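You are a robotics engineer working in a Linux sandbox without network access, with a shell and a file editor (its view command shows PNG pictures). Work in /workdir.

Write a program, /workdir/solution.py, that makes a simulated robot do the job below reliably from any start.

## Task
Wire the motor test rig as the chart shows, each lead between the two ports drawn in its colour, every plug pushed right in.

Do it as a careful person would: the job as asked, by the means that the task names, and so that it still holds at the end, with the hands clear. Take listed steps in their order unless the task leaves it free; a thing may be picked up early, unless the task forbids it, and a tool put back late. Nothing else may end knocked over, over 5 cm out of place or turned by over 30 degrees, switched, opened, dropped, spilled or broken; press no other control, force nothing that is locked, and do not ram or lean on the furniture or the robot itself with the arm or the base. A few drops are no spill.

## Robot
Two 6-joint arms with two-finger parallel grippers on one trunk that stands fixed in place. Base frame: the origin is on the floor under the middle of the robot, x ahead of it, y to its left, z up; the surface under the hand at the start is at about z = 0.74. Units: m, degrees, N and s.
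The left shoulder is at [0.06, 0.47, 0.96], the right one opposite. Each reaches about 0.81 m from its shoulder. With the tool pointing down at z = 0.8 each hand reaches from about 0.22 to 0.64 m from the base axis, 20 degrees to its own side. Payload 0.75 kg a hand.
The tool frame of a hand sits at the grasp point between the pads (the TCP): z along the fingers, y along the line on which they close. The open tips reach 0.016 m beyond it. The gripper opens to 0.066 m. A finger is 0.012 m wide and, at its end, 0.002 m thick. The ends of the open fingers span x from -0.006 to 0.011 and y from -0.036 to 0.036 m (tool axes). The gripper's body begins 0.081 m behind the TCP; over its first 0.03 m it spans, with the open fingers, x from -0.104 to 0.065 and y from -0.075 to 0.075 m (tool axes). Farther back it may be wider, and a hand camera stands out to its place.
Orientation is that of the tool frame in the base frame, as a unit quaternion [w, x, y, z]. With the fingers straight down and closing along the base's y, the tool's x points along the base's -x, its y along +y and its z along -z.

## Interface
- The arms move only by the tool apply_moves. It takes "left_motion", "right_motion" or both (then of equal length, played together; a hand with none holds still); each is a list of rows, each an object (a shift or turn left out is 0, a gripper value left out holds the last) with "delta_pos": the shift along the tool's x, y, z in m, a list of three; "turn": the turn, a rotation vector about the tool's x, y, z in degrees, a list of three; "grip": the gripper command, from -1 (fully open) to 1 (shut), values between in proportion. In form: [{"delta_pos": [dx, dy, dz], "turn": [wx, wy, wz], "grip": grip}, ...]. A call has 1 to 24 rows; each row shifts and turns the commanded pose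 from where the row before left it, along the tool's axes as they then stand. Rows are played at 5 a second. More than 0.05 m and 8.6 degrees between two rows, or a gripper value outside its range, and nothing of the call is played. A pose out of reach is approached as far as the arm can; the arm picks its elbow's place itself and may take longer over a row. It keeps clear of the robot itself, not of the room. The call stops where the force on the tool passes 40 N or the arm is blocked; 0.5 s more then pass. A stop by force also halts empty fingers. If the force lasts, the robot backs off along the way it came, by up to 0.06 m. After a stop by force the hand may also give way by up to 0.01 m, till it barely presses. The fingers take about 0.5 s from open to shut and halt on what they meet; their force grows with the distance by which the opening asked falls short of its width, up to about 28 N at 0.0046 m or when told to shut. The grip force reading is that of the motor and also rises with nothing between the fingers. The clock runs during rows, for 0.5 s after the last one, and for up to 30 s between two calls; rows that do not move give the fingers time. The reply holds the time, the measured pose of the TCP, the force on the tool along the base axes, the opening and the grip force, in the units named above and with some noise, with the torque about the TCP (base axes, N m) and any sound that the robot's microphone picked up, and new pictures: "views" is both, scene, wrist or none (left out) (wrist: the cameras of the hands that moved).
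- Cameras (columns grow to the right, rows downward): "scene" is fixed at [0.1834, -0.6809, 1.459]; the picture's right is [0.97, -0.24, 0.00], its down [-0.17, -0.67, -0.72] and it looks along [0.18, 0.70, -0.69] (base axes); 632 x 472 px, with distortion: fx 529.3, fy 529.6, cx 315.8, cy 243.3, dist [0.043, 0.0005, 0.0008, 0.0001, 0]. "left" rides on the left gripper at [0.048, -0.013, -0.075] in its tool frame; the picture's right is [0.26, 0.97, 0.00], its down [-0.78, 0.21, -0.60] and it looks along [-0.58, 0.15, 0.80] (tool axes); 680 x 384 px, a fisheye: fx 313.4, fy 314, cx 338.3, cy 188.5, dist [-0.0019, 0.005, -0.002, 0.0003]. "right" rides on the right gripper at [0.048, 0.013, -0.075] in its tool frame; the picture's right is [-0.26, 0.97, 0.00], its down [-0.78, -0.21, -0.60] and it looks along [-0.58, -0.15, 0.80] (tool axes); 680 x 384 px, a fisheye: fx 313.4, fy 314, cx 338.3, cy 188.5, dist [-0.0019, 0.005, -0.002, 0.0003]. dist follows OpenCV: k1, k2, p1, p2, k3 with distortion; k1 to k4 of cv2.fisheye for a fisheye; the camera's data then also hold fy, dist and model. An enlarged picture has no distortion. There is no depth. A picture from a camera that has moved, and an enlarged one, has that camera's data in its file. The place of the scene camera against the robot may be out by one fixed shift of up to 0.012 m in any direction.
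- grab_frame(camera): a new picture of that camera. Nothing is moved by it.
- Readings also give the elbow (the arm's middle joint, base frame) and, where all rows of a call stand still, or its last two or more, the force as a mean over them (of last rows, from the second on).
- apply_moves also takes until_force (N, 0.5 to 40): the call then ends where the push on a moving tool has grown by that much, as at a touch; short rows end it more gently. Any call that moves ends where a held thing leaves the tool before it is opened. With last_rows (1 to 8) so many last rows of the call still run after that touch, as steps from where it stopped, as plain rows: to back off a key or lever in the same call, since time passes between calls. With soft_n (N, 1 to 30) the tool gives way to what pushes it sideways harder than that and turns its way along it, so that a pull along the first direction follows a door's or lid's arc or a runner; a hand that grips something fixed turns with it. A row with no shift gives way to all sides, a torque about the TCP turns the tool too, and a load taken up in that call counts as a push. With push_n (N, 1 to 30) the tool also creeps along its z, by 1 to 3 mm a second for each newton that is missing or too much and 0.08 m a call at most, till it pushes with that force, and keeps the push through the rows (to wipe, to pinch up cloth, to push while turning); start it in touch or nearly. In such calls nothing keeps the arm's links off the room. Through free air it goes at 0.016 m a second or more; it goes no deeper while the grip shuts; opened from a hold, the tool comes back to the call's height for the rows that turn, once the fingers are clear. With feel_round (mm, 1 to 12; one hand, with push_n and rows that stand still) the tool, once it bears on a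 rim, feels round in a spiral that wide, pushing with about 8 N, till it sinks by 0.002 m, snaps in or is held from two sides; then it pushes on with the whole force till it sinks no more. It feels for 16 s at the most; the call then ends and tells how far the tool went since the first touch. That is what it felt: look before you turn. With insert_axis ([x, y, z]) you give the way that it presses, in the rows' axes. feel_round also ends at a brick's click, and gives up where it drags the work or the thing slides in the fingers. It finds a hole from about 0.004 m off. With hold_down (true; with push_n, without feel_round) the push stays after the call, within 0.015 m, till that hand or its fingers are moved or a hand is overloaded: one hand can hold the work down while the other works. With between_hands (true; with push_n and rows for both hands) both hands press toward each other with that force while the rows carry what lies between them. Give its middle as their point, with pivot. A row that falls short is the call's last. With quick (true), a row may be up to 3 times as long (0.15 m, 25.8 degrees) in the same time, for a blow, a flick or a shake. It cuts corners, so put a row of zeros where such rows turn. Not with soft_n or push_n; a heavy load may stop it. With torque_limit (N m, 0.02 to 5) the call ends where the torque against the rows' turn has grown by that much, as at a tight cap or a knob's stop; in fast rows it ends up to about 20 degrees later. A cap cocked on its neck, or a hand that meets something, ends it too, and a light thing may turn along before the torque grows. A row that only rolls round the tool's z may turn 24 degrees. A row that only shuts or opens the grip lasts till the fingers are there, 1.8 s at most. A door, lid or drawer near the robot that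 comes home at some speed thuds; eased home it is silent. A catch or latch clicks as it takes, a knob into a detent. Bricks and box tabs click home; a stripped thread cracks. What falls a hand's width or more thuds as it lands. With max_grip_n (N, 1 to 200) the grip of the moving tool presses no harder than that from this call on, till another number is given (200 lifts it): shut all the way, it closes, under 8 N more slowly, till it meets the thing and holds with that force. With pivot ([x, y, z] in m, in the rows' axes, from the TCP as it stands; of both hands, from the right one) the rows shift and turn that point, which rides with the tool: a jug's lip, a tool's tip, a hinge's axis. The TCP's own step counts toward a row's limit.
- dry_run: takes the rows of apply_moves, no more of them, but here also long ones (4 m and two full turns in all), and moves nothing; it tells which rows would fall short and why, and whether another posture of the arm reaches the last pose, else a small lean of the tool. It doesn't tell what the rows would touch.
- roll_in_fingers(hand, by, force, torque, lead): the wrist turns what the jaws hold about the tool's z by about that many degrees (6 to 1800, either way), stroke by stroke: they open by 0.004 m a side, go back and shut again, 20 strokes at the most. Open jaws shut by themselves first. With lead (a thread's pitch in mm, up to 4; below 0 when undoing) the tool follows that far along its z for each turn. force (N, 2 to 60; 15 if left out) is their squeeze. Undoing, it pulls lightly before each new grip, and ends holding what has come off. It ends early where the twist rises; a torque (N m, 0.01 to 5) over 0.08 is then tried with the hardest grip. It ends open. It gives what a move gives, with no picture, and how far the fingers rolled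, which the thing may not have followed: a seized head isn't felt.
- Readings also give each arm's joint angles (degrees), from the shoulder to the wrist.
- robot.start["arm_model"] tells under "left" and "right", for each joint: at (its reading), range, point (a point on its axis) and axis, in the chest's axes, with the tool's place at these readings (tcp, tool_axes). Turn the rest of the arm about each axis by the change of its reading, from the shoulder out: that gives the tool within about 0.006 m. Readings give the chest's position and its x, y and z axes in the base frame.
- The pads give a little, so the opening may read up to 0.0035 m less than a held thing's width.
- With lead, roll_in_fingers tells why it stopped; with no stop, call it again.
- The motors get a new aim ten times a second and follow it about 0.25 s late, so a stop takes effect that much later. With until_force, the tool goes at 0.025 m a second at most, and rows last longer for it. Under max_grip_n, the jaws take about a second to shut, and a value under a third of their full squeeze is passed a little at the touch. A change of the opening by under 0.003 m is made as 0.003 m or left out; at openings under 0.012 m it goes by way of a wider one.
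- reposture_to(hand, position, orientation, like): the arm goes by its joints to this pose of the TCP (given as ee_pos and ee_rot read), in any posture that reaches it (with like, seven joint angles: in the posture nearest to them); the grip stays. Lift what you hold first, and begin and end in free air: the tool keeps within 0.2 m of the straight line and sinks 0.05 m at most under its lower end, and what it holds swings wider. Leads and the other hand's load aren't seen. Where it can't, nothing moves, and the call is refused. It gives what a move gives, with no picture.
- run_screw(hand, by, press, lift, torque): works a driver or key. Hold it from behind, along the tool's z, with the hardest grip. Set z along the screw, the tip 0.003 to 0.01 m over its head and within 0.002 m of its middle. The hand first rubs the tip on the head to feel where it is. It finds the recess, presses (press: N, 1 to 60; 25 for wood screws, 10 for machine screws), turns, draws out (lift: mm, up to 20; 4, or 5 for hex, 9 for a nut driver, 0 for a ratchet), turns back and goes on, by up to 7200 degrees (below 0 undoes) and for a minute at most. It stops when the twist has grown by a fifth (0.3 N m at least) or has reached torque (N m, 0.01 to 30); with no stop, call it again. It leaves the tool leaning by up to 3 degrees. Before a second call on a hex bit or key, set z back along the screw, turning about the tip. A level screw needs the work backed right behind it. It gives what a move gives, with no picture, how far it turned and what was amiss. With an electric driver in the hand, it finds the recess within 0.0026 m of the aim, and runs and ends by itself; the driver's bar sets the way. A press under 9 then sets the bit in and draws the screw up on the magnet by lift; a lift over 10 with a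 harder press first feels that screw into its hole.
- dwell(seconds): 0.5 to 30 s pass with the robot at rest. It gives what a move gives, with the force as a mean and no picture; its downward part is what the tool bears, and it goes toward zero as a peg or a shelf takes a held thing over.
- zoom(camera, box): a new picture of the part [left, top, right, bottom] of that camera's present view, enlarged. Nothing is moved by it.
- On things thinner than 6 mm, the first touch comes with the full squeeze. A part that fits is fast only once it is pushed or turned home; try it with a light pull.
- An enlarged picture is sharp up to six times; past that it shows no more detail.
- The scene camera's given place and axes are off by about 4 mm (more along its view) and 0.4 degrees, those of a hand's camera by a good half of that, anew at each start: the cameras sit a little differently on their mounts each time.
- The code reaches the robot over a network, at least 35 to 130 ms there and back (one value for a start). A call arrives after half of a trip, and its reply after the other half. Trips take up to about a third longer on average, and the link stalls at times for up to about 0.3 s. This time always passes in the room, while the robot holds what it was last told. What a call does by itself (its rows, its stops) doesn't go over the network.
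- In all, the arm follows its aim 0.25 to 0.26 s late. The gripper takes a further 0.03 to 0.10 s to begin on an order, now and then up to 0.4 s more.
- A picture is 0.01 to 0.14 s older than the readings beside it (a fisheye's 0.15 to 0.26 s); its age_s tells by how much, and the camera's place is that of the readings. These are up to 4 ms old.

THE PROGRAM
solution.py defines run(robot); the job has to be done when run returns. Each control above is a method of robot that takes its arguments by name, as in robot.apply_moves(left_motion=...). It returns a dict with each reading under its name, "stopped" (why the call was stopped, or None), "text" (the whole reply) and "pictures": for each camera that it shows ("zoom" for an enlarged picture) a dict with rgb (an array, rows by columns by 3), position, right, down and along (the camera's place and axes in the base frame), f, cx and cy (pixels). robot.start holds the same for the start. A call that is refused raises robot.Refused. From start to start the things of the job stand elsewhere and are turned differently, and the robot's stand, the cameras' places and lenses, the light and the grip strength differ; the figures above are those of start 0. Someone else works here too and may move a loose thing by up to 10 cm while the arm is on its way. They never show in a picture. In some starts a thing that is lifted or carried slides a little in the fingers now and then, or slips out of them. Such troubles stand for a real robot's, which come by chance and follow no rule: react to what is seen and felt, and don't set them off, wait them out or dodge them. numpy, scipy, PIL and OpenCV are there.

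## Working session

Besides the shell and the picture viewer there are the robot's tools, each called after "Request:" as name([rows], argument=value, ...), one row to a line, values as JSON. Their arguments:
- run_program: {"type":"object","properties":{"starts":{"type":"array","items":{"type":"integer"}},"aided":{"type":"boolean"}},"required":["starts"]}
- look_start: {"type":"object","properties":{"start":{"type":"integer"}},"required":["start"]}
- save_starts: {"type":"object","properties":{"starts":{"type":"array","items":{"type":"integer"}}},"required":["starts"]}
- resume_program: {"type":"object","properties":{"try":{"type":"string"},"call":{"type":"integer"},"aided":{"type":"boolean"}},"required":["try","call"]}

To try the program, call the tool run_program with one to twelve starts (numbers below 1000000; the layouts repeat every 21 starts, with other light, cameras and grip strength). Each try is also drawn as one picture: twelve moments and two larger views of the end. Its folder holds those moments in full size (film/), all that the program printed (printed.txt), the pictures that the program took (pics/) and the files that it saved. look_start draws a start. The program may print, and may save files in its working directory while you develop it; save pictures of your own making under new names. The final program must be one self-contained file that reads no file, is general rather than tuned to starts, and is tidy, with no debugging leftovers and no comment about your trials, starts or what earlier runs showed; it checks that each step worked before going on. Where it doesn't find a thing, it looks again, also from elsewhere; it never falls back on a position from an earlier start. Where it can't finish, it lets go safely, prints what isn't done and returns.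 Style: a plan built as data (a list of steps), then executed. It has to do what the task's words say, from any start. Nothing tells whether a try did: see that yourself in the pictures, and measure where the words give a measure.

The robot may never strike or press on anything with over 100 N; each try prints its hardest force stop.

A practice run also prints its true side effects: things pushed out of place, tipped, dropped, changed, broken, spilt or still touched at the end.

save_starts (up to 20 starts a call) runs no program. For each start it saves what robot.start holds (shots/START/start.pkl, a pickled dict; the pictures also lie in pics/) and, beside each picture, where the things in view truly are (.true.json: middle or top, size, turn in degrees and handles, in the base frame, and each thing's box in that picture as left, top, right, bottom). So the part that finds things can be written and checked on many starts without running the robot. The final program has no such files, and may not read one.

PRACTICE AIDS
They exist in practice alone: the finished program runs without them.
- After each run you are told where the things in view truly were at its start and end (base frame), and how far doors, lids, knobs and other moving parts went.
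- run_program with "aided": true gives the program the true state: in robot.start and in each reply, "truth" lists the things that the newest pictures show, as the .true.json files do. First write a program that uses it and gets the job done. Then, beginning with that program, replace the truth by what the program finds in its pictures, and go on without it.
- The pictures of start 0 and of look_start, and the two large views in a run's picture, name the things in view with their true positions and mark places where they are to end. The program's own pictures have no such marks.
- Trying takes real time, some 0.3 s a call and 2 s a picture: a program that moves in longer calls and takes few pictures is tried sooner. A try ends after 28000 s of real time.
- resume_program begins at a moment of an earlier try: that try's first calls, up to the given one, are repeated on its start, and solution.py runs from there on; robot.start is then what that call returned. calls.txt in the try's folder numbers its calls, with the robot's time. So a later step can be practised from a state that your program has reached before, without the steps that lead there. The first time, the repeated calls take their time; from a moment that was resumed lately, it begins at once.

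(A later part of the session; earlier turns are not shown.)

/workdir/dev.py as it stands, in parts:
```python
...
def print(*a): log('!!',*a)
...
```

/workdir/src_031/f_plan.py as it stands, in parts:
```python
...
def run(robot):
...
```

Request:
run_program(starts=[158,159,160,162,163,164,165,166,167,168,169,170])

```text
start 158: the program ran to its end; ended at 884 s after 526 calls; force stops 0; side effects: none; picture: runs/032_start158/film.png
truly, at the start (base frame, m): red test lead middle [0.271, 0.429, 0.743]; red plug middle [0.388, 0.47, 0.746], turned -83.0 degrees; red plug middle [0.392, 0.416, 0.746], turned -78.0 degrees; black test lead middle [0.362, 0.147, 0.743]; black plug middle [0.47, 0.206, 0.746], turned -74.0 degrees; black plug middle [0.485, 0.154, 0.746], turned -74.0 degrees; white test lead middle [0.362, -0.063, 0.743]; white plug middle [0.465, 0.002, 0.746], turned -71.0 degrees; white plug middle [0.483, -0.049, 0.746], turned -71.0 degrees; yellow test lead middle [0.355, 0.376, 0.744]; yellow plug middle [0.475, 0.386, 0.746], turned -98.0 degrees; yellow plug middle [0.472, 0.337, 0.746], turned -97.0 degrees; blue test lead middle [0.329, -0.207, 0.743]; blue plug middle [0.406, -0.111, 0.746], turned -51.0 degrees; blue plug middle [0.439, -0.153, 0.746], turned -51.0 degrees; green test lead middle [0.349, 0.049, 0.743]
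truly, at the end (base frame, m): red test lead middle [0.42, 0.314, 0.769]; red plug middle [0.527, 0.415, 0.785], turned -90.0 degrees; red plug middle [0.527, 0.205, 0.785], turned -91.0 degrees; black test lead middle [0.42, 0.273, 0.763]; black plug middle [0.527, 0.375, 0.785], turned -90.0 degrees; black plug middle [0.527, 0.172, 0.785], turned -90.0 degrees; white test lead middle [0.413, 0.209, 0.763]; white plug middle [0.526, 0.28, 0.785], turned -90.0 degrees; white plug middle [0.526, 0.139, 0.785], turned -90.0 degrees; yellow test lead middle [0.434, 0.027, 0.764]; yellow plug middle [0.527, -0.042, 0.785], turned -90.0 degrees; yellow plug middle [0.527, 0.106, 0.785], turned -90.0 degrees; blue test lead middle [0.422, -0.014, 0.78]; blue plug middle [0.527, -0.108, 0.785], turned -90.0 degrees; green test lead middle [0.412, -0.017, 0.762]; green plug middle [0.527, 0.04, 0.785], turned -90.0 degrees
yellow lead: a cord lies over the yellow plug
All leads are wired as the chart shows.

start 159: the program ran to its end; ended at 1358 s after 795 calls; force stops 0; side effects: none; picture: runs/032_start159/film.png
truly, at the start (base frame, m): red test lead middle [0.269, 0.25, 0.744]; red plug middle [0.347, 0.346, 0.746], turned -51.0 degrees; red plug middle [0.378, 0.304, 0.746], turned -54.0 degrees; black test lead middle [0.259, 0.139, 0.743]; black plug middle [0.382, 0.126, 0.746], turned -109.0 degrees; black plug middle [0.364, 0.075, 0.746], turned -109.0 degrees; white test lead middle [0.272, -0.137, 0.743]; white plug middle [0.383, -0.085, 0.746], turned -78.0 degrees; white plug middle [0.394, -0.138, 0.746], turned -78.0 degrees; yellow test lead middle [0.318, 0.212, 0.744]; yellow plug middle [0.441, 0.221, 0.746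], turned -98.0 degrees; yellow plug middle [0.431, 0.168, 0.746], turned -98.0 degrees; blue test lead middle [0.378, -0.284, 0.743]; blue plug middle [0.499, -0.263, 0.746], turned -93.0 degrees; blue plug middle [0.497, -0.317, 0.746], turned -93.0 degrees; green test lead middle [0.311, 0.051, 0.743]
truly, at the end (base frame, m): red test lead middle [0.397, 0.203, 0.774]; red plug middle [0.477, 0.315, 0.785], turned 90.0 degrees; red plug middle [0.477, 0.105, 0.785], turned -90.0 degrees; black test lead middle [0.37, 0.173, 0.763]; black plug middle [0.477, 0.275, 0.785], turned -90.0 degrees; black plug middle [0.477, 0.072, 0.785], turned -90.0 degrees; white test lead middle [0.377, 0.104, 0.769]; white plug middle [0.476, 0.039, 0.785], turned 93.0 degrees; white plug middle [0.476, 0.18, 0.785], turned -90.0 degrees; yellow test lead middle [0.448, -0.051, 0.782]; yellow plug middle [0.477, 0.006, 0.785], turned -90.0 degrees; yellow plug middle [0.477, -0.142, 0.785], turned 90.0 degrees; blue test lead middle [0.367, -0.121, 0.763]; blue plug middle [0.477, -0.027, 0.785], turned -90.0 degrees; blue plug middle [0.477, -0.208, 0.785], turned -90.0 degrees; green test lead middle [0.398, -0.144, 0.779]
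white lead: the white plug sits badly in the fingers
yellow lead: the yellow plug is not where it was seen
yellow lead: the yellow plug is not where it was seen
red lead: a cord lies over the red plug
All leads are wired as the chart shows.

start 160: the program ran to its end; ended at 989 s after 575 calls; force stops 1, the hardest at 40 N; side effects: none; picture: runs/032_start160/film.png
truly, at the start (base frame, m): red test lead middle [0.3, 0.47, 0.743]; red plug middle [0.423, 0.48, 0.746], turned -98.0 degrees; red plug middle [0.415, 0.426, 0.746], turned -98.0 degrees; black test lead middle [0.264, 0.18, 0.744]; black plug middle [0.385, 0.161, 0.746], turned -111.0 degrees; black plug middle [0.365, 0.11, 0.746], turned -113.0 degrees; white test lead middle [0.31, 0.003, 0.743]; white plug middle [0.427, -0.033, 0.746], turned -120.0 degrees; white plug middle [0.4, -0.08, 0.746], turned -120.0 degrees; yellow test lead middle [0.281, 0.252, 0.744]; yellow plug middle [0.4, 0.29, 0.746], turned -85.0 degrees; yellow plug middle [0.401, 0.236, 0.746], turned -85.0 degrees; blue test lead middle [0.283, -0.153, 0.743]; blue plug middle [0.406, -0.149, 0.746], turned -101.0 degrees; blue plug middle [0.396, -0.202, 0.746], turned -101.0 degrees; green test lead middle [0.311, 0.062, 0.745]
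truly, at the end (base frame, m): red test lead middle [0.37, 0.259, 0.767]; red plug middle [0.477, 0.365, 0.785], turned -90.0 degrees; red plug middle [0.477, 0.155, 0.785], turned -90.0 degrees; black test lead middle [0.37, 0.223, 0.766]; black plug middle [0.477, 0.122, 0.785], turned 90.0 degrees; black plug middle [0.477, 0.325, 0.785], turned 90.0 degrees; white test lead middle [0.376, 0.143, 0.766]; white plug middle [0.476, 0.23, 0.785], turned -90.0 degrees; white plug middle [0.476, 0.089, 0.785], turned -90.0 degrees; yellow test lead middle [0.364, -0.018, 0.764]; yellow plug middle [0.477, 0.056, 0.785], turned -90.0 degrees; yellow plug middle [0.477, -0.092, 0.785], turned -89.0 degrees; blue test lead middle [0.367, -0.067, 0.763]; blue plug middle [0.477, 0.023, 0.785], turned -90.0 degrees; blue plug middle [0.477, -0.158, 0.785], turned -90.0 degrees; green test lead middle [0.362, -0.071, 0.765]
white lead: the white plug sits badly in the fingers
green lead: the green plug sits badly in the fingers
black lead: the left arm was stopped: stopped in row 13 (left hand): the arm was blocked; the commanded pose is now the measured one
black lead: the left arm was stopped: stopped in row 6 (left hand): the force on the tool passed its limit at 40 N (the readings are from after the stop); the commanded pose is now the measured one
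All leads are wired as the chart shows.

start 162: the program ran to its end; ended at 880 s after 507 calls; force stops 0; side effects: none; picture: runs/032_start162/film.png
truly, at the start (base frame, m): red test lead middle [0.34, 0.374, 0.744]; red plug middle [0.431, 0.436, 0.746], turned -77.0 degrees; red plug middle [0.474, 0.392, 0.746], turned -72.0 degrees; black test lead middle [0.366, 0.136, 0.743]; black plug middle [0.476, 0.191, 0.746], turned -76.0 degrees; black plug middle [0.489, 0.138, 0.746], turned -76.0 degrees; white test lead middle [0.341, -0.038, 0.743]; white plug middle [0.455, -0.075, 0.746], turned -119.0 degrees; white plug middle [0.433, -0.119, 0.746], turned -121.0 degrees; yellow test lead middle [0.347, 0.339, 0.744]; yellow plug middle [0.474, 0.34, 0.746], turned -97.0 degrees; yellow plug middle [0.454, 0.291, 0.746], turned -103.0 degrees; blue test lead middle [0.376, -0.185, 0.743]; blue plug middle [0.49, -0.231, 0.746], turned -125.0 degrees; blue plug middle [0.459, -0.275, 0.746], turned -125.0 degrees; green test lead middle [0.339, 0.047, 0.743]
truly, at the end (base frame, m): red test lead middle [0.42, 0.264, 0.768]; red plug middle [0.527, 0.365, 0.785], turned -90.0 degrees; red plug middle [0.527, 0.155, 0.785], turned -97.0 degrees; black test lead middle [0.42, 0.222, 0.763]; black plug middle [0.527, 0.325, 0.785], turned -90.0 degrees; black plug middle [0.527, 0.122, 0.785], turned -90.0 degrees; white test lead middle [0.413, 0.159, 0.763]; white plug middle [0.526, 0.23, 0.785], turned -90.0 degrees; yellow test lead middle [0.414, -0.018, 0.764]; yellow plug middle [0.527, 0.056, 0.785], turned -90.0 degrees; yellow plug middle [0.527, -0.092, 0.785], turned -90.0 degrees; blue test lead middle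 [0.416, -0.067, 0.768]; blue plug middle [0.527, 0.023, 0.785], turned -91.0 degrees; blue plug middle [0.527, -0.158, 0.785], turned -90.0 degrees; green test lead middle [0.411, -0.065, 0.763]; green plug middle [0.527, -0.01, 0.785], turned -90.0 degrees
All leads are wired as the chart shows.

start 163: the program ran to its end; ended at 901 s after 526 calls; force stops 0; side effects: none; picture: runs/032_start163/film.png
truly, at the start (base frame, m): red test lead middle [0.371, 0.294, 0.743]; red plug middle [0.491, 0.32, 0.746], turned -90.0 degrees; red plug middle [0.49, 0.266, 0.746], turned -91.0 degrees; black test lead middle [0.357, 0.164, 0.744]; black plug middle [0.424, 0.062, 0.746], turned -155.0 degrees; black plug middle [0.394, 0.051, 0.746], turned -151.0 degrees; white test lead middle [0.336, -0.172, 0.743]; white plug middle [0.457, -0.164, 0.746], turned -99.0 degrees; white plug middle [0.449, -0.218, 0.746], turned -99.0 degrees; yellow test lead middle [0.35, 0.178, 0.745]; yellow plug middle [0.447, 0.255, 0.746], turned -65.0 degrees; yellow plug middle [0.481, 0.173, 0.748], turned -84.0 degrees; blue test lead middle [0.37, -0.34, 0.743]; blue plug middle [0.471, -0.27, 0.746], turned -68.0 degrees; blue plug middle [0.492, -0.32, 0.746], turned -68.0 degrees; green test lead middle [0.343, -0.013, 0.743]
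truly, at the end (base frame, m): red test lead middle [0.42, 0.158, 0.767]; red plug middle [0.527, 0.265, 0.785], turned -90.0 degrees; red plug middle [0.527, 0.055, 0.785], turned -90.0 degrees; black test lead middle [0.42, 0.122, 0.762]; black plug middle [0.527, 0.225, 0.785], turned -90.0 degrees; black plug middle [0.527, 0.022, 0.785], turned -90.0 degrees; white test lead middle [0.431, 0.067, 0.768]; white plug middle [0.526, 0.13, 0.785], turned -90.0 degrees; yellow test lead middle [0.413, -0.118, 0.767]; yellow plug middle [0.527, -0.192, 0.785], turned 90.0 degrees; yellow plug middle [0.527, -0.044, 0.785], turned 90.0 degrees; blue test lead middle [0.415, -0.167, 0.768]; blue plug middle [0.527, -0.258, 0.785], turned -90.0 degrees; green test lead middle [0.412, -0.168, 0.763]; green plug middle [0.527, -0.11, 0.785], turned -90.0 degrees; green plug middle [0.527, -0.225, 0.785], turned -90.0 degrees
All leads are wired as the chart shows.

start 164: the program ran to its end; ended at 892 s after 531 calls; force stops 0; side effects: none; picture: runs/032_start164/film.png
truly, at the start (base frame, m): red test lead middle [0.328, 0.321, 0.743]; red plug middle [0.437, 0.378, 0.746], turned -75.0 degrees; red plug middle [0.451, 0.326, 0.746], turned -75.0 degrees; black test lead middle [0.279, 0.027, 0.744]; black plug middle [0.399, 0.053, 0.746], turned -90.0 degrees; black plug middle [0.399, -0.001, 0.746], turned -91.0 degrees; white test lead middle [0.284, -0.13, 0.743]; white plug middle [0.403, -0.104, 0.746], turned -91.0 degrees; white plug middle [0.403, -0.158, 0.746], turned -91.0 degrees; yellow test lead middle [0.319, 0.191, 0.743]; yellow plug middle [0.409, 0.274, 0.746], turned -60.0 degrees; yellow plug middle [0.436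, 0.227, 0.746], turned -60.0 degrees; blue test lead middle [0.337, -0.239, 0.743]; blue plug middle [0.46, -0.245, 0.746], turned -105.0 degrees; blue plug middle [0.445, -0.297, 0.746], turned -105.0 degrees; green test lead middle [0.359, 0.005, 0.743]
truly, at the end (base frame, m): red test lead middle [0.421, 0.21, 0.763]; red plug middle [0.527, 0.315, 0.785], turned -90.0 degrees; red plug middle [0.527, 0.105, 0.785], turned -90.0 degrees; black test lead middle [0.419, 0.173, 0.765]; black plug middle [0.527, 0.275, 0.785], turned -90.0 degrees; black plug middle [0.527, 0.072, 0.785], turned -90.0 degrees; white test lead middle [0.481, 0.134, 0.773]; white plug middle [0.526, 0.039, 0.785], turned -90.0 degrees; white plug middle [0.526, 0.18, 0.785], turned 90.0 degrees; yellow test lead middle [0.461, -0.094, 0.767]; yellow plug middle [0.527, 0.006, 0.785], turned -90.0 degrees; yellow plug middle [0.527, -0.142, 0.785], turned -90.0 degrees; blue test lead middle [0.416, -0.116, 0.768]; blue plug middle [0.527, -0.027, 0.785], turned -90.0 degrees; blue plug middle [0.527, -0.208, 0.785], turned -90.0 degrees; green test lead middle [0.412, -0.119, 0.762]
All leads are wired as the chart shows.

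start 165: the program ran to its end; ended at 812 s after 497 calls; force stops 0; side effects: none; picture: runs/032_start165/film.png
truly, at the start (base frame, m): red test lead middle [0.349, 0.412, 0.743]; red plug middle [0.466, 0.374, 0.746], turned -121.0 degrees; red plug middle [0.438, 0.328, 0.746], turned -121.0 degrees; black test lead middle [0.354, 0.052, 0.743]; black plug middle [0.469, 0.096, 0.746], turned -82.0 degrees; black plug middle [0.476, 0.043, 0.746], turned -82.0 degrees; white test lead middle [0.282, -0.172, 0.744]; white plug middle [0.408, -0.145, 0.746], turned -89.0 degrees; white plug middle [0.392, -0.203, 0.746], turned -89.0 degrees; yellow test lead middle [0.354, 0.226, 0.743]; yellow plug middle [0.477, 0.233, 0.746], turned -99.0 degrees; yellow plug middle [0.468, 0.18, 0.746], turned -99.0 degrees; blue test lead middle [0.353, -0.186, 0.743]; blue plug middle [0.474, -0.163, 0.746], turned -92.0 degrees; blue plug middle [0.472, -0.217, 0.746], turned -91.0 degrees; green test lead middle [0.313, -0.023, 0.743]
truly, at the end (base frame, m): red test lead middle [0.42, 0.16, 0.766]; red plug middle [0.527, 0.265, 0.785], turned -90.0 degrees; red plug middle [0.527, 0.055, 0.785], turned -90.0 degrees; black test lead middle [0.42, 0.123, 0.763]; black plug middle [0.527, 0.225, 0.785], turned -90.0 degrees; black plug middle [0.527, 0.022, 0.785], turned -90.0 degrees; white test lead middle [0.413, 0.058, 0.762]; white plug middle [0.526, 0.13, 0.785], turned -90.0 degrees; white plug middle [0.526, -0.011, 0.785], turned -90.0 degrees; yellow test lead middle [0.418, -0.124, 0.774]; yellow plug middle [0.527, -0.044, 0.785], turned -85.0 degrees; yellow plug middle [0.527, -0.192, 0.785], turned -72.0 degrees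; blue test lead middle [0.417, -0.167, 0.763]; blue plug middle [0.527, -0.077, 0.785], turned -90.0 degrees; blue plug middle [0.527, -0.258, 0.785], turned -90.0 degrees; green test lead middle [0.411, -0.166, 0.764]
red lead: the red plug sits badly in the fingers
All leads are wired as the chart shows.

start 166: the program ran to its end; ended at 725 s after 446 calls; force stops 0; side effects: none; picture: runs/032_start166/film.png
truly, at the start (base frame, m): red test lead middle [0.34, 0.352, 0.743]; red plug middle [0.439, 0.424, 0.746], turned -67.0 degrees; red plug middle [0.46, 0.375, 0.746], turned -67.0 degrees; black test lead middle [0.29, 0.097, 0.743]; black plug middle [0.409, 0.123, 0.746], turned -90.0 degrees; black plug middle [0.409, 0.069, 0.746], turned -90.0 degrees; white test lead middle [0.296, -0.102, 0.744]; white plug middle [0.406, -0.062, 0.746], turned -90.0 degrees; white plug middle [0.423, -0.128, 0.746], turned -90.0 degrees; yellow test lead middle [0.357, 0.246, 0.743]; yellow plug middle [0.478, 0.27, 0.746], turned -91.0 degrees; yellow plug middle [0.476, 0.216, 0.746], turned -91.0 degrees; blue test lead middle [0.251, -0.288, 0.742]; blue plug middle [0.335, -0.198, 0.746], turned -56.0 degrees; blue plug middle [0.365, -0.243, 0.746], turned -56.0 degrees; green test lead middle [0.37, -0.059, 0.743]
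truly, at the end (base frame, m): red test lead middle [0.42, 0.21, 0.767]; red plug middle [0.527, 0.315, 0.785], turned -90.0 degrees; red plug middle [0.527, 0.105, 0.785], turned -90.0 degrees; black test lead middle [0.42, 0.174, 0.763]; black plug middle [0.527, 0.275, 0.785], turned -90.0 degrees; black plug middle [0.527, 0.072, 0.785], turned -90.0 degrees; white test lead middle [0.413, 0.109, 0.764]; white plug middle [0.526, 0.18, 0.785], turned -90.0 degrees; white plug middle [0.526, 0.039, 0.785], turned -90.0 degrees; yellow test lead middle [0.419, -0.073, 0.774]; yellow plug middle [0.527, -0.142, 0.785], turned -80.0 degrees; yellow plug middle [0.527, 0.006, 0.785], turned -90.0 degrees; blue test lead middle [0.425, -0.128, 0.77]; blue plug middle [0.527, -0.208, 0.785], turned -90.0 degrees; blue plug middle [0.527, -0.027, 0.785], turned -90.0 degrees; green test lead middle [0.423, -0.131, 0.798]
All leads are wired as the chart shows.

start 167: the program ran to its end; ended at 865 s after 519 calls; force stops 0; side effects: none; picture: runs/032_start167/film.png
truly, at the start (base frame, m): red test lead middle [0.327, 0.258, 0.743]; red plug middle [0.435, 0.315, 0.746], turned -75.0 degrees; red plug middle [0.449, 0.263, 0.746], turned -75.0 degrees; black test lead middle [0.355, 0.021, 0.743]; black plug middle [0.45, 0.099, 0.746], turned -63.0 degrees; black plug middle [0.474, 0.05, 0.746], turned -63.0 degrees; white test lead middle [0.33, -0.172, 0.743]; white plug middle [0.45, -0.15, 0.746], turned -93.0 degrees; white plug middle [0.447, -0.204, 0.746], turned -93.0 degrees; yellow test lead middle [0.261, 0.179, 0.743]; yellow plug middle [0.382, 0.194, 0.746], turned -95.0 degrees; yellow plug middle [0.377,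 0.141, 0.746], turned -95.0 degrees; blue test lead middle [0.458, -0.321, 0.743]; blue plug middle [0.581, -0.331, 0.746], turned -108.0 degrees; blue plug middle [0.565, -0.383, 0.746], turned -108.0 degrees; green test lead middle [0.366, -0.089, 0.743]
truly, at the end (base frame, m): red test lead middle [0.42, 0.16, 0.767]; red plug middle [0.527, 0.265, 0.785], turned -90.0 degrees; red plug middle [0.527, 0.055, 0.785], turned -90.0 degrees; black test lead middle [0.42, 0.124, 0.763]; black plug middle [0.527, 0.225, 0.785], turned -90.0 degrees; black plug middle [0.527, 0.022, 0.785], turned -91.0 degrees; white test lead middle [0.413, 0.06, 0.763]; white plug middle [0.526, 0.13, 0.785], turned -90.0 degrees; white plug middle [0.526, -0.011, 0.785], turned -90.0 degrees; yellow test lead middle [0.421, -0.11, 0.773]; yellow plug middle [0.527, -0.044, 0.785], turned -89.0 degrees; yellow plug middle [0.527, -0.192, 0.785], turned -97.0 degrees; blue test lead middle [0.453, -0.157, 0.775]; blue plug middle [0.527, -0.077, 0.785], turned -90.0 degrees; blue plug middle [0.527, -0.258, 0.785], turned -90.0 degrees; green test lead middle [0.426, -0.136, 0.769]
All leads are wired as the chart shows.

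start 168: the program ran to its end; ended at 903 s after 565 calls; force stops 0; side effects: none; picture: runs/032_start168/film.png
truly, at the start (base frame, m): red test lead middle [0.266, 0.265, 0.743]; red plug middle [0.374, 0.322, 0.746], turned -74.0 degrees; red plug middle [0.389, 0.27, 0.746], turned -75.0 degrees; black test lead middle [0.275, 0.103, 0.743]; black plug middle [0.391, 0.095, 0.746], turned -107.0 degrees; black plug middle [0.388, 0.043, 0.746], turned -112.0 degrees; white test lead middle [0.313, -0.157, 0.743]; white plug middle [0.432, -0.183, 0.746], turned -115.0 degrees; white plug middle [0.409, -0.231, 0.746], turned -115.0 degrees; yellow test lead middle [0.301, 0.19, 0.743]; yellow plug middle [0.43, 0.214, 0.746], turned -90.0 degrees; yellow plug middle [0.411, 0.162, 0.746], turned -89.0 degrees; blue test lead middle [0.269, -0.289, 0.743]; blue plug middle [0.392, -0.291, 0.746], turned -103.0 degrees; blue plug middle [0.38, -0.343, 0.746], turned -103.0 degrees; green test lead middle [0.283, -0.044, 0.743]
truly, at the end (base frame, m): red test lead middle [0.37, 0.16, 0.766]; red plug middle [0.477, 0.265, 0.785], turned -90.0 degrees; red plug middle [0.477, 0.055, 0.785], turned -90.0 degrees; black test lead middle [0.37, 0.123, 0.765]; black plug middle [0.477, 0.225, 0.785], turned -90.0 degrees; black plug middle [0.477, 0.022, 0.785], turned -90.0 degrees; white test lead middle [0.363, 0.06, 0.762]; white plug middle [0.476, 0.13, 0.785], turned -90.0 degrees; white plug middle [0.476, -0.011, 0.785], turned -90.0 degrees; yellow test lead middle [0.381, -0.115, 0.772]; yellow plug middle [0.477, -0.044, 0.785], turned -104.0 degrees; yellow plug middle [0.477, -0.192, 0.785], turned -103.0 degrees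; blue test lead middle [0.367, -0.166, 0.763]; blue plug middle [0.477, -0.077, 0.785], turned -90.0 degrees; blue plug middle [0.477, -0.258, 0.785], turned -90.0 degrees; green test lead middle [0.387, -0.141, 0.773]
yellow lead: the yellow plug sits badly in the fingers
yellow lead: the right arm was stopped: stopped in row 13 (right hand): the held thing left the tool; the commanded pose is now the measured one
All leads are wired as the chart shows.

start 169: the program ran to its end; ended at 758 s after 449 calls; force stops 0; side effects: none; picture: runs/032_start169/film.png
truly, at the start (base frame, m): red test lead middle [0.47, 0.506, 0.743]; red plug middle [0.586, 0.548, 0.746], turned -83.0 degrees; red plug middle [0.593, 0.495, 0.746], turned -83.0 degrees; black test lead middle [0.312, 0.236, 0.744]; black plug middle [0.429, 0.208, 0.746], turned -117.0 degrees; black plug middle [0.411, 0.159, 0.746], turned -119.0 degrees; white test lead middle [0.356, 0.002, 0.743]; white plug middle [0.476, -0.005, 0.746], turned -106.0 degrees; white plug middle [0.465, -0.059, 0.746], turned -111.0 degrees; yellow test lead middle [0.357, 0.291, 0.743]; yellow plug middle [0.478, 0.313, 0.746], turned -92.0 degrees; yellow plug middle [0.475, 0.259, 0.746], turned -91.0 degrees; blue test lead middle [0.446, -0.239, 0.743]; blue plug middle [0.561, -0.195, 0.746], turned -82.0 degrees; blue plug middle [0.569, -0.249, 0.746], turned -82.0 degrees; green test lead middle [0.304, 0.079, 0.744]
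truly, at the end (base frame, m): red test lead middle [0.42, 0.31, 0.765]; red plug middle [0.527, 0.415, 0.785], turned -90.0 degrees; red plug middle [0.527, 0.205, 0.785], turned -90.0 degrees; black test lead middle [0.42, 0.273, 0.763]; black plug middle [0.527, 0.375, 0.785], turned -90.0 degrees; black plug middle [0.527, 0.172, 0.785], turned -90.0 degrees; white test lead middle [0.413, 0.21, 0.762]; white plug middle [0.526, 0.28, 0.785], turned -90.0 degrees; white plug middle [0.526, 0.139, 0.785], turned -90.0 degrees; yellow test lead middle [0.429, 0.033, 0.766]; yellow plug middle [0.527, -0.042, 0.785], turned -90.0 degrees; yellow plug middle [0.527, 0.106, 0.785], turned -90.0 degrees; blue test lead middle [0.416, -0.017, 0.765]; blue plug middle [0.527, 0.073, 0.785], turned -90.0 degrees; blue plug middle [0.527, -0.108, 0.785], turned -90.0 degrees; green test lead middle [0.425, -0.016, 0.762]
All leads are wired as the chart shows.

start 170: the program ran to its end; ended at 879 s after 530 calls; force stops 0; side effects: none; picture: runs/032_start170/film.png
truly, at the start (base frame, m): red test lead middle [0.269, 0.2, 0.745]; red plug middle [0.391, 0.23, 0.746], turned -88.0 degrees; red plug middle [0.385, 0.173, 0.747], turned -88.0 degrees; black test lead middle [0.336, 0.153, 0.744]; black plug middle [0.45, 0.094, 0.746], turned -127.0 degrees; black plug middle [0.406, 0.058, 0.746], turned -126.0 degrees; white test lead middle [0.307, -0.231, 0.743]; white plug middle [0.391, -0.142, 0.746], turned -56.0 degrees; white plug middle [0.421, -0.187, 0.746], turned -56.0 degrees; yellow test lead middle [0.33, 0.186, 0.744]; yellow plug middle [0.45, 0.194, 0.746], turned -99.0 degrees; yellow plug middle [0.446, 0.141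, 0.746], turned -103.0 degrees; blue test lead middle [0.353, -0.325, 0.743]; blue plug middle [0.466, -0.276, 0.746], turned -79.0 degrees; blue plug middle [0.476, -0.329, 0.746], turned -79.0 degrees; green test lead middle [0.372, -0.097, 0.743]
truly, at the end (base frame, m): red test lead middle [0.457, 0.154, 0.771]; red plug middle [0.527, 0.265, 0.785], turned -90.0 degrees; red plug middle [0.527, 0.055, 0.785], turned -91.0 degrees; black test lead middle [0.43, 0.105, 0.767]; black plug middle [0.527, 0.225, 0.785], turned -90.0 degrees; black plug middle [0.527, 0.022, 0.785], turned -90.0 degrees; white test lead middle [0.413, 0.06, 0.763]; white plug middle [0.526, 0.13, 0.785], turned -90.0 degrees; yellow test lead middle [0.42, -0.125, 0.776]; yellow plug middle [0.527, -0.192, 0.785], turned 54.0 degrees; yellow plug middle [0.527, -0.044, 0.785], turned 92.0 degrees; blue test lead middle [0.417, -0.161, 0.765]; blue plug middle [0.527, -0.258, 0.785], turned -90.0 degrees; green test lead middle [0.412, -0.167, 0.763]; green plug middle [0.527, -0.11, 0.785], turned -90.0 degrees; green plug middle [0.527, -0.225, 0.785], turned -90.0 degrees
yellow lead: the fingers closed to 12.1 mm on the yellow plug
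yellow lead: the yellow plug sits badly in the fingers
red lead: a cord lies over the red plug
All leads are wired as the chart shows.
```

```bash
cd /workdir && cp solution.py final_032.py && ls runs/032_start167/pics | tail -5; python3 - <<'E'
import cv2,glob,numpy as np
from plot import grid as G
ims=[]
for r in sorted(glob.glob('runs/032_start*')):
    im=cv2.imread(r+'/film.png'); 
    if not ims: print(im.shape)
    f=sorted(glob.glob(r+'/film/*.png'))[-1]; e=cv2.imread(f)
    if not ims: print(f,e.shape)
    e=cv2.resize(e,(600,int(600*e.shape[0]/e.shape[1])),interpolation=cv2.INTER_AREA); cv2.putText(e,r[-3:],(5,25),0,.9,(0,255,255),2); ims.append(e)
G(ims,3,'v/a.png')
E
```

```text
566_zoom.png
568_zoom.json
568_zoom.png
570_zoom.json
570_zoom.png
(1000, 1280, 3)
runs/032_start158/film/11_884s.png (400, 640, 3)
```

View /workdir/runs/032_start167/film.png

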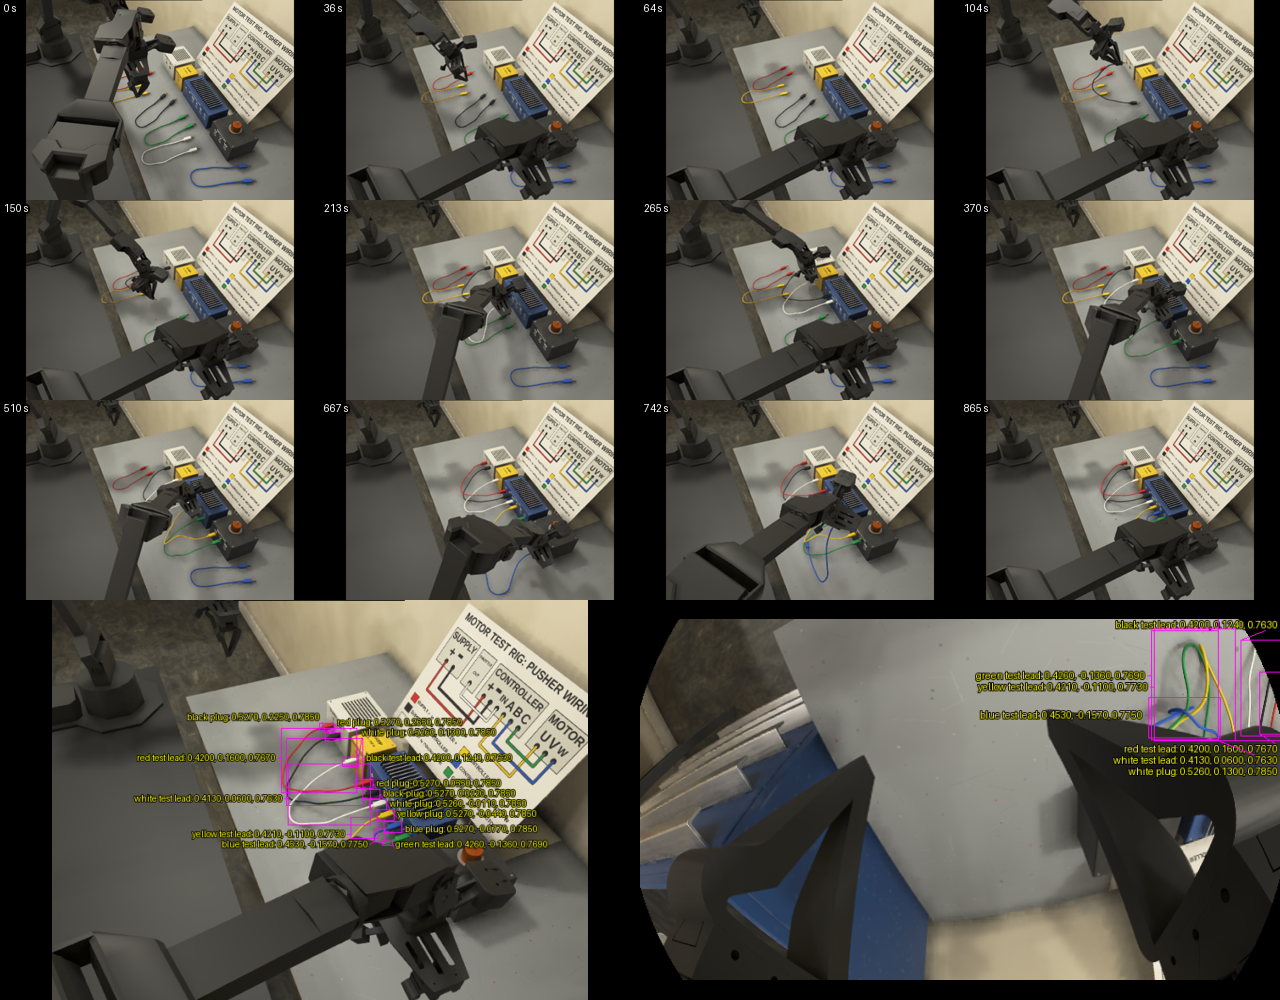

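```bash
cd /workdir && python3 - <<'E'
import cv2,glob,numpy as np
from plot import grid as G
runs=sorted(glob.glob('runs/032_start*'))
for part,out in ((runs[:6],'v/a.png'),(runs[6:],'v/b.png')):
    ims=[]
    for r in part:
        fs=sorted(glob.glob(r+'/pics/*.png'),key=lambda f:int(f.split('/')[-1].split('_')[0]))[-12:]
        for k,f in enumerate(fs):
            e=cv2.imread(f)[::-1,::-1]; h,w=e.shape[:2]; e=e[h//8:h*7//8,w//8:w*7//8]
            e=cv2.resize(e,(160,160),interpolation=cv2.INTER_AREA); e=((e/255.)**.75*255).astype(np.uint8)
            if k==0: cv2.putText(e,r[-3:],(3,155),0,.6,(0,255,255),2)
            ims.append(e)
    G(ims,12,out)
E
```

```text
(no output)
```

View /workdir/v/a.png

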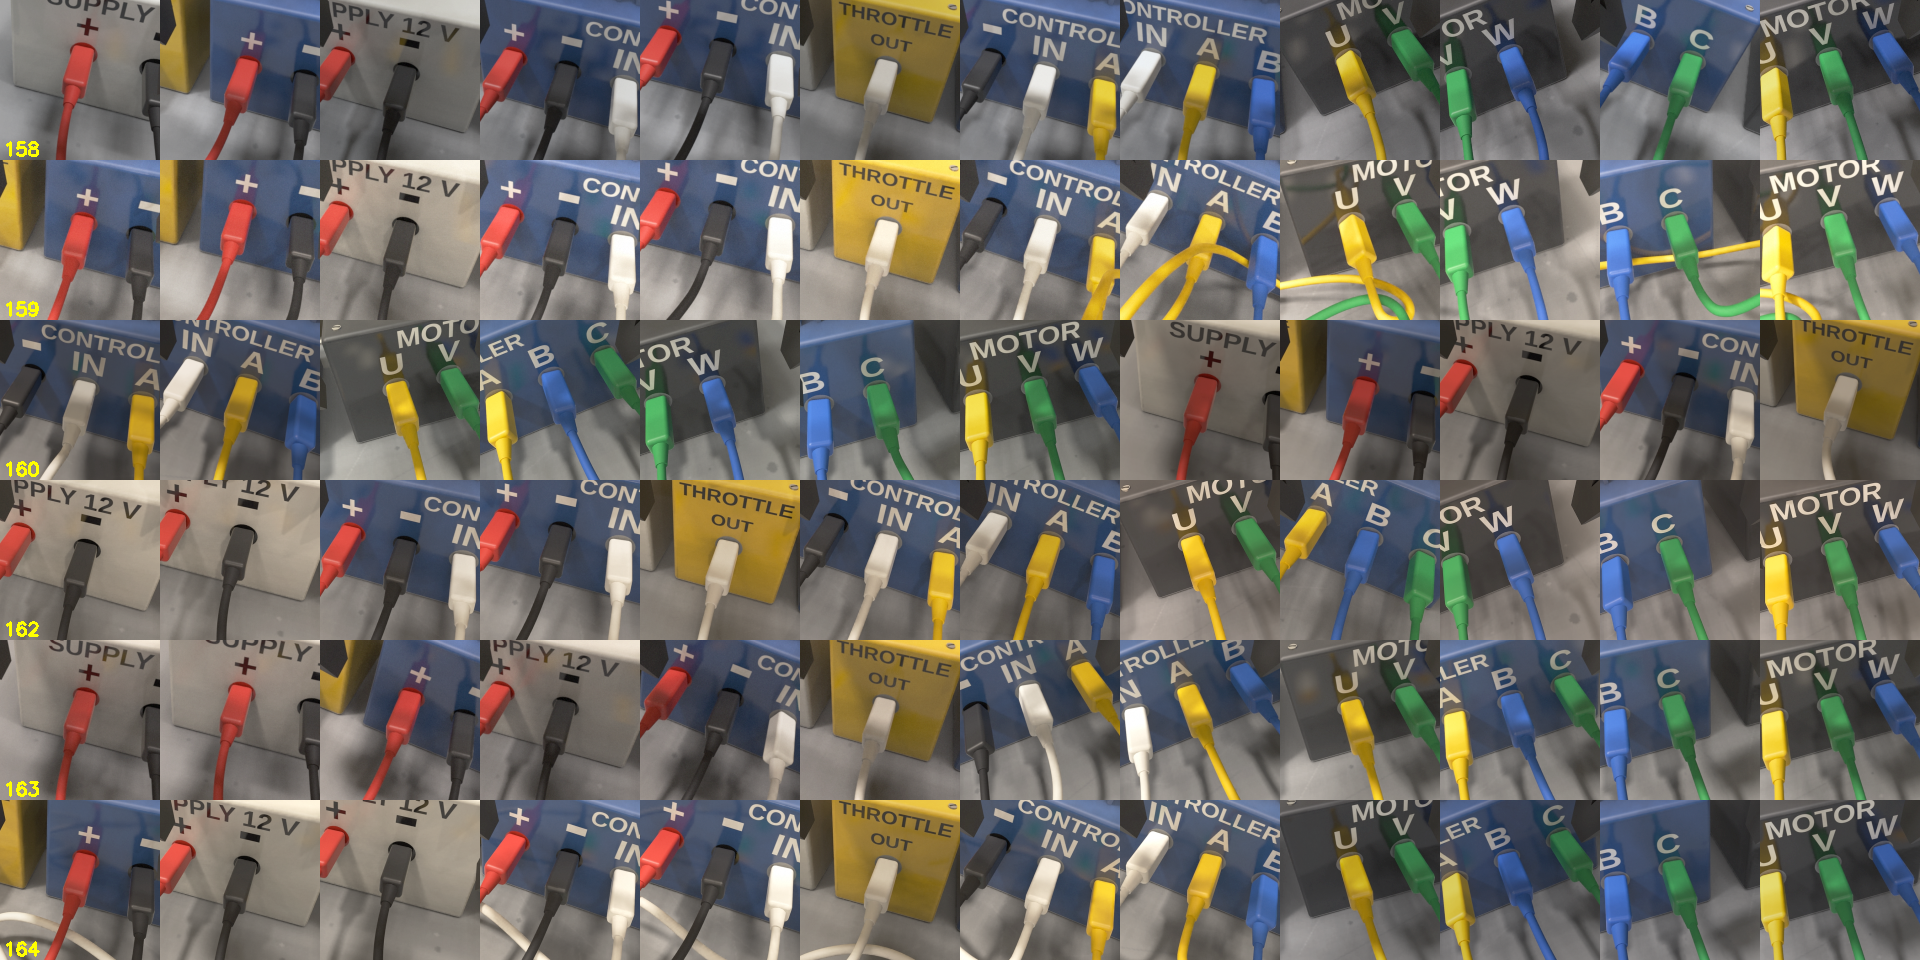

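View /workdir/v/b.png

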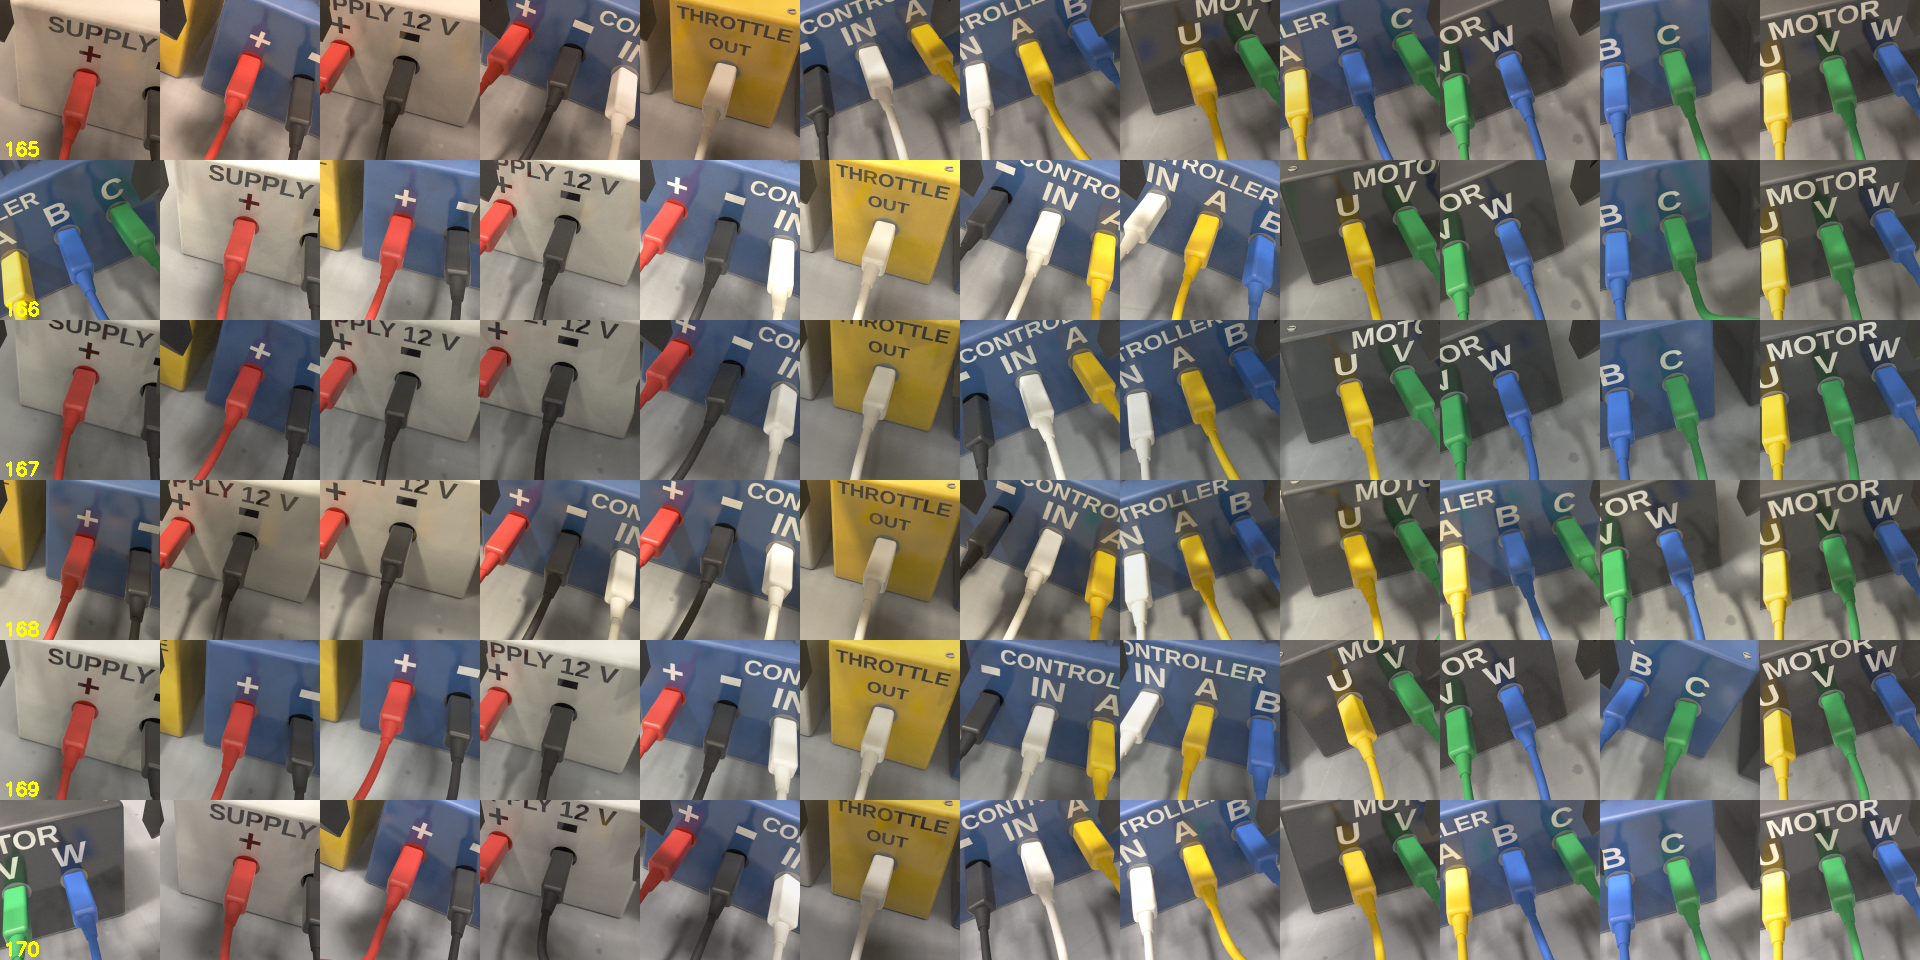

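```bash
cd /workdir && cat runs/032_start160/printed.txt; grep -n "reposture" runs/032_start160/calls.txt; echo; grep -n "reposture" runs/032_start168/calls.txt; ls runs/032_start160/pics | head -6; cat runs/032_start160/pics/$(ls runs/032_start160/pics | grep json | sed -n 30p) | head -c 600; ls runs/032_start160/pics | grep png | wc -l; grep -c "zoom\|grab" runs/032_start160/calls.txt
```

```text
white lead: the white plug sits badly in the fingers
green lead: the green plug sits badly in the fingers
black lead: the left arm was stopped: stopped in row 13 (left hand): the arm was blocked; the commanded pose is now the measured one
black lead: the left arm was stopped: stopped in row 6 (left hand): the force on the tool passed its limit at 40 N (the readings are from after the stop); the commanded pose is now the measured one
All leads are wired as the chart shows.
2:2 1.9 s reposture_to
5:5 6.6 s reposture_to
358:358 629.4 s reposture_to
393:393 678.2 s reposture_to

2:2 1.9 s reposture_to
5:5 7.1 s reposture_to
232:232 384.9 s reposture_to
000_left.json
000_left.png
000_right.json
000_right.png
000_scene.json
000_scene.png
{"position": [0.3581, -0.0016, 0.8409], "right": [0.2406, 0.9681, -0.071], "down": [0.5265, -0.0687, 0.8473], "along": [0.8154, -0.2413, -0.5262], "f": 841.4, "cx": 325.4, "cy": 544.9, "age_s": 0.236}189
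186
```

```bash
cd /workdir && python3 - <<'E'
import cv2,glob,numpy as np
from plot import grid as G
ims=[]
def pics(run,lo,hi):
    calls=[l.split() for l in open(f'runs/{run}/calls.txt')]
    shots=[(int(c[0]),c[1]) for c in calls if c[-1] in('zoom','grab_frame')]
    fs=sorted([f for f in glob.glob(f'runs/{run}/pics/*.png') if not f.split('/')[-1].startswith('000')],key=lambda f:int(f.split('/')[-1].split('_')[0]))
    assert len(fs)==len(shots),(len(fs),len(shots))
    for (c,t),f in zip(shots,fs):
        if lo<=c<=hi:
            e=cv2.resize(cv2.imread(f)[::-1,::-1],(260,260),interpolation=cv2.INTER_AREA); e=((e/255.)**.75*255).astype(np.uint8)
            cv2.putText(e,f'{run[-3:]} c{c} {t}',(3,20),0,.6,(0,255,255),2); ims.append(e)
pics('032_start160',335,410); pics('032_start168',220,245)
G(ims,7,'v/a.png')
E
sed -n 350,360p runs/032_start160/calls.txt | tr '\n' ';'; echo; sed -n 384,395p runs/032_start160/calls.txt | tr '\n' ';'
```

```text
350 618.9 s zoom;351 620.4 s apply_moves;352 621.8 s apply_moves;353 621.9 s zoom;354 623.8 s apply_moves;355 623.9 s zoom;356 627.5 s apply_moves;357 628.5 s apply_moves;358 629.4 s reposture_to;359 632.2 s apply_moves;360 634.0 s apply_moves;
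384 665.9 s apply_moves;385 666.9 s apply_moves;386 668.3 s apply_moves;387 668.4 s zoom;388 670.3 s apply_moves;389 670.4 s zoom;390 674.6 s apply_moves;391 676.3 s apply_moves;392 677.3 s apply_moves;393 678.2 s reposture_to;394 680.9 s apply_moves;395 682.7 s apply_moves;
```

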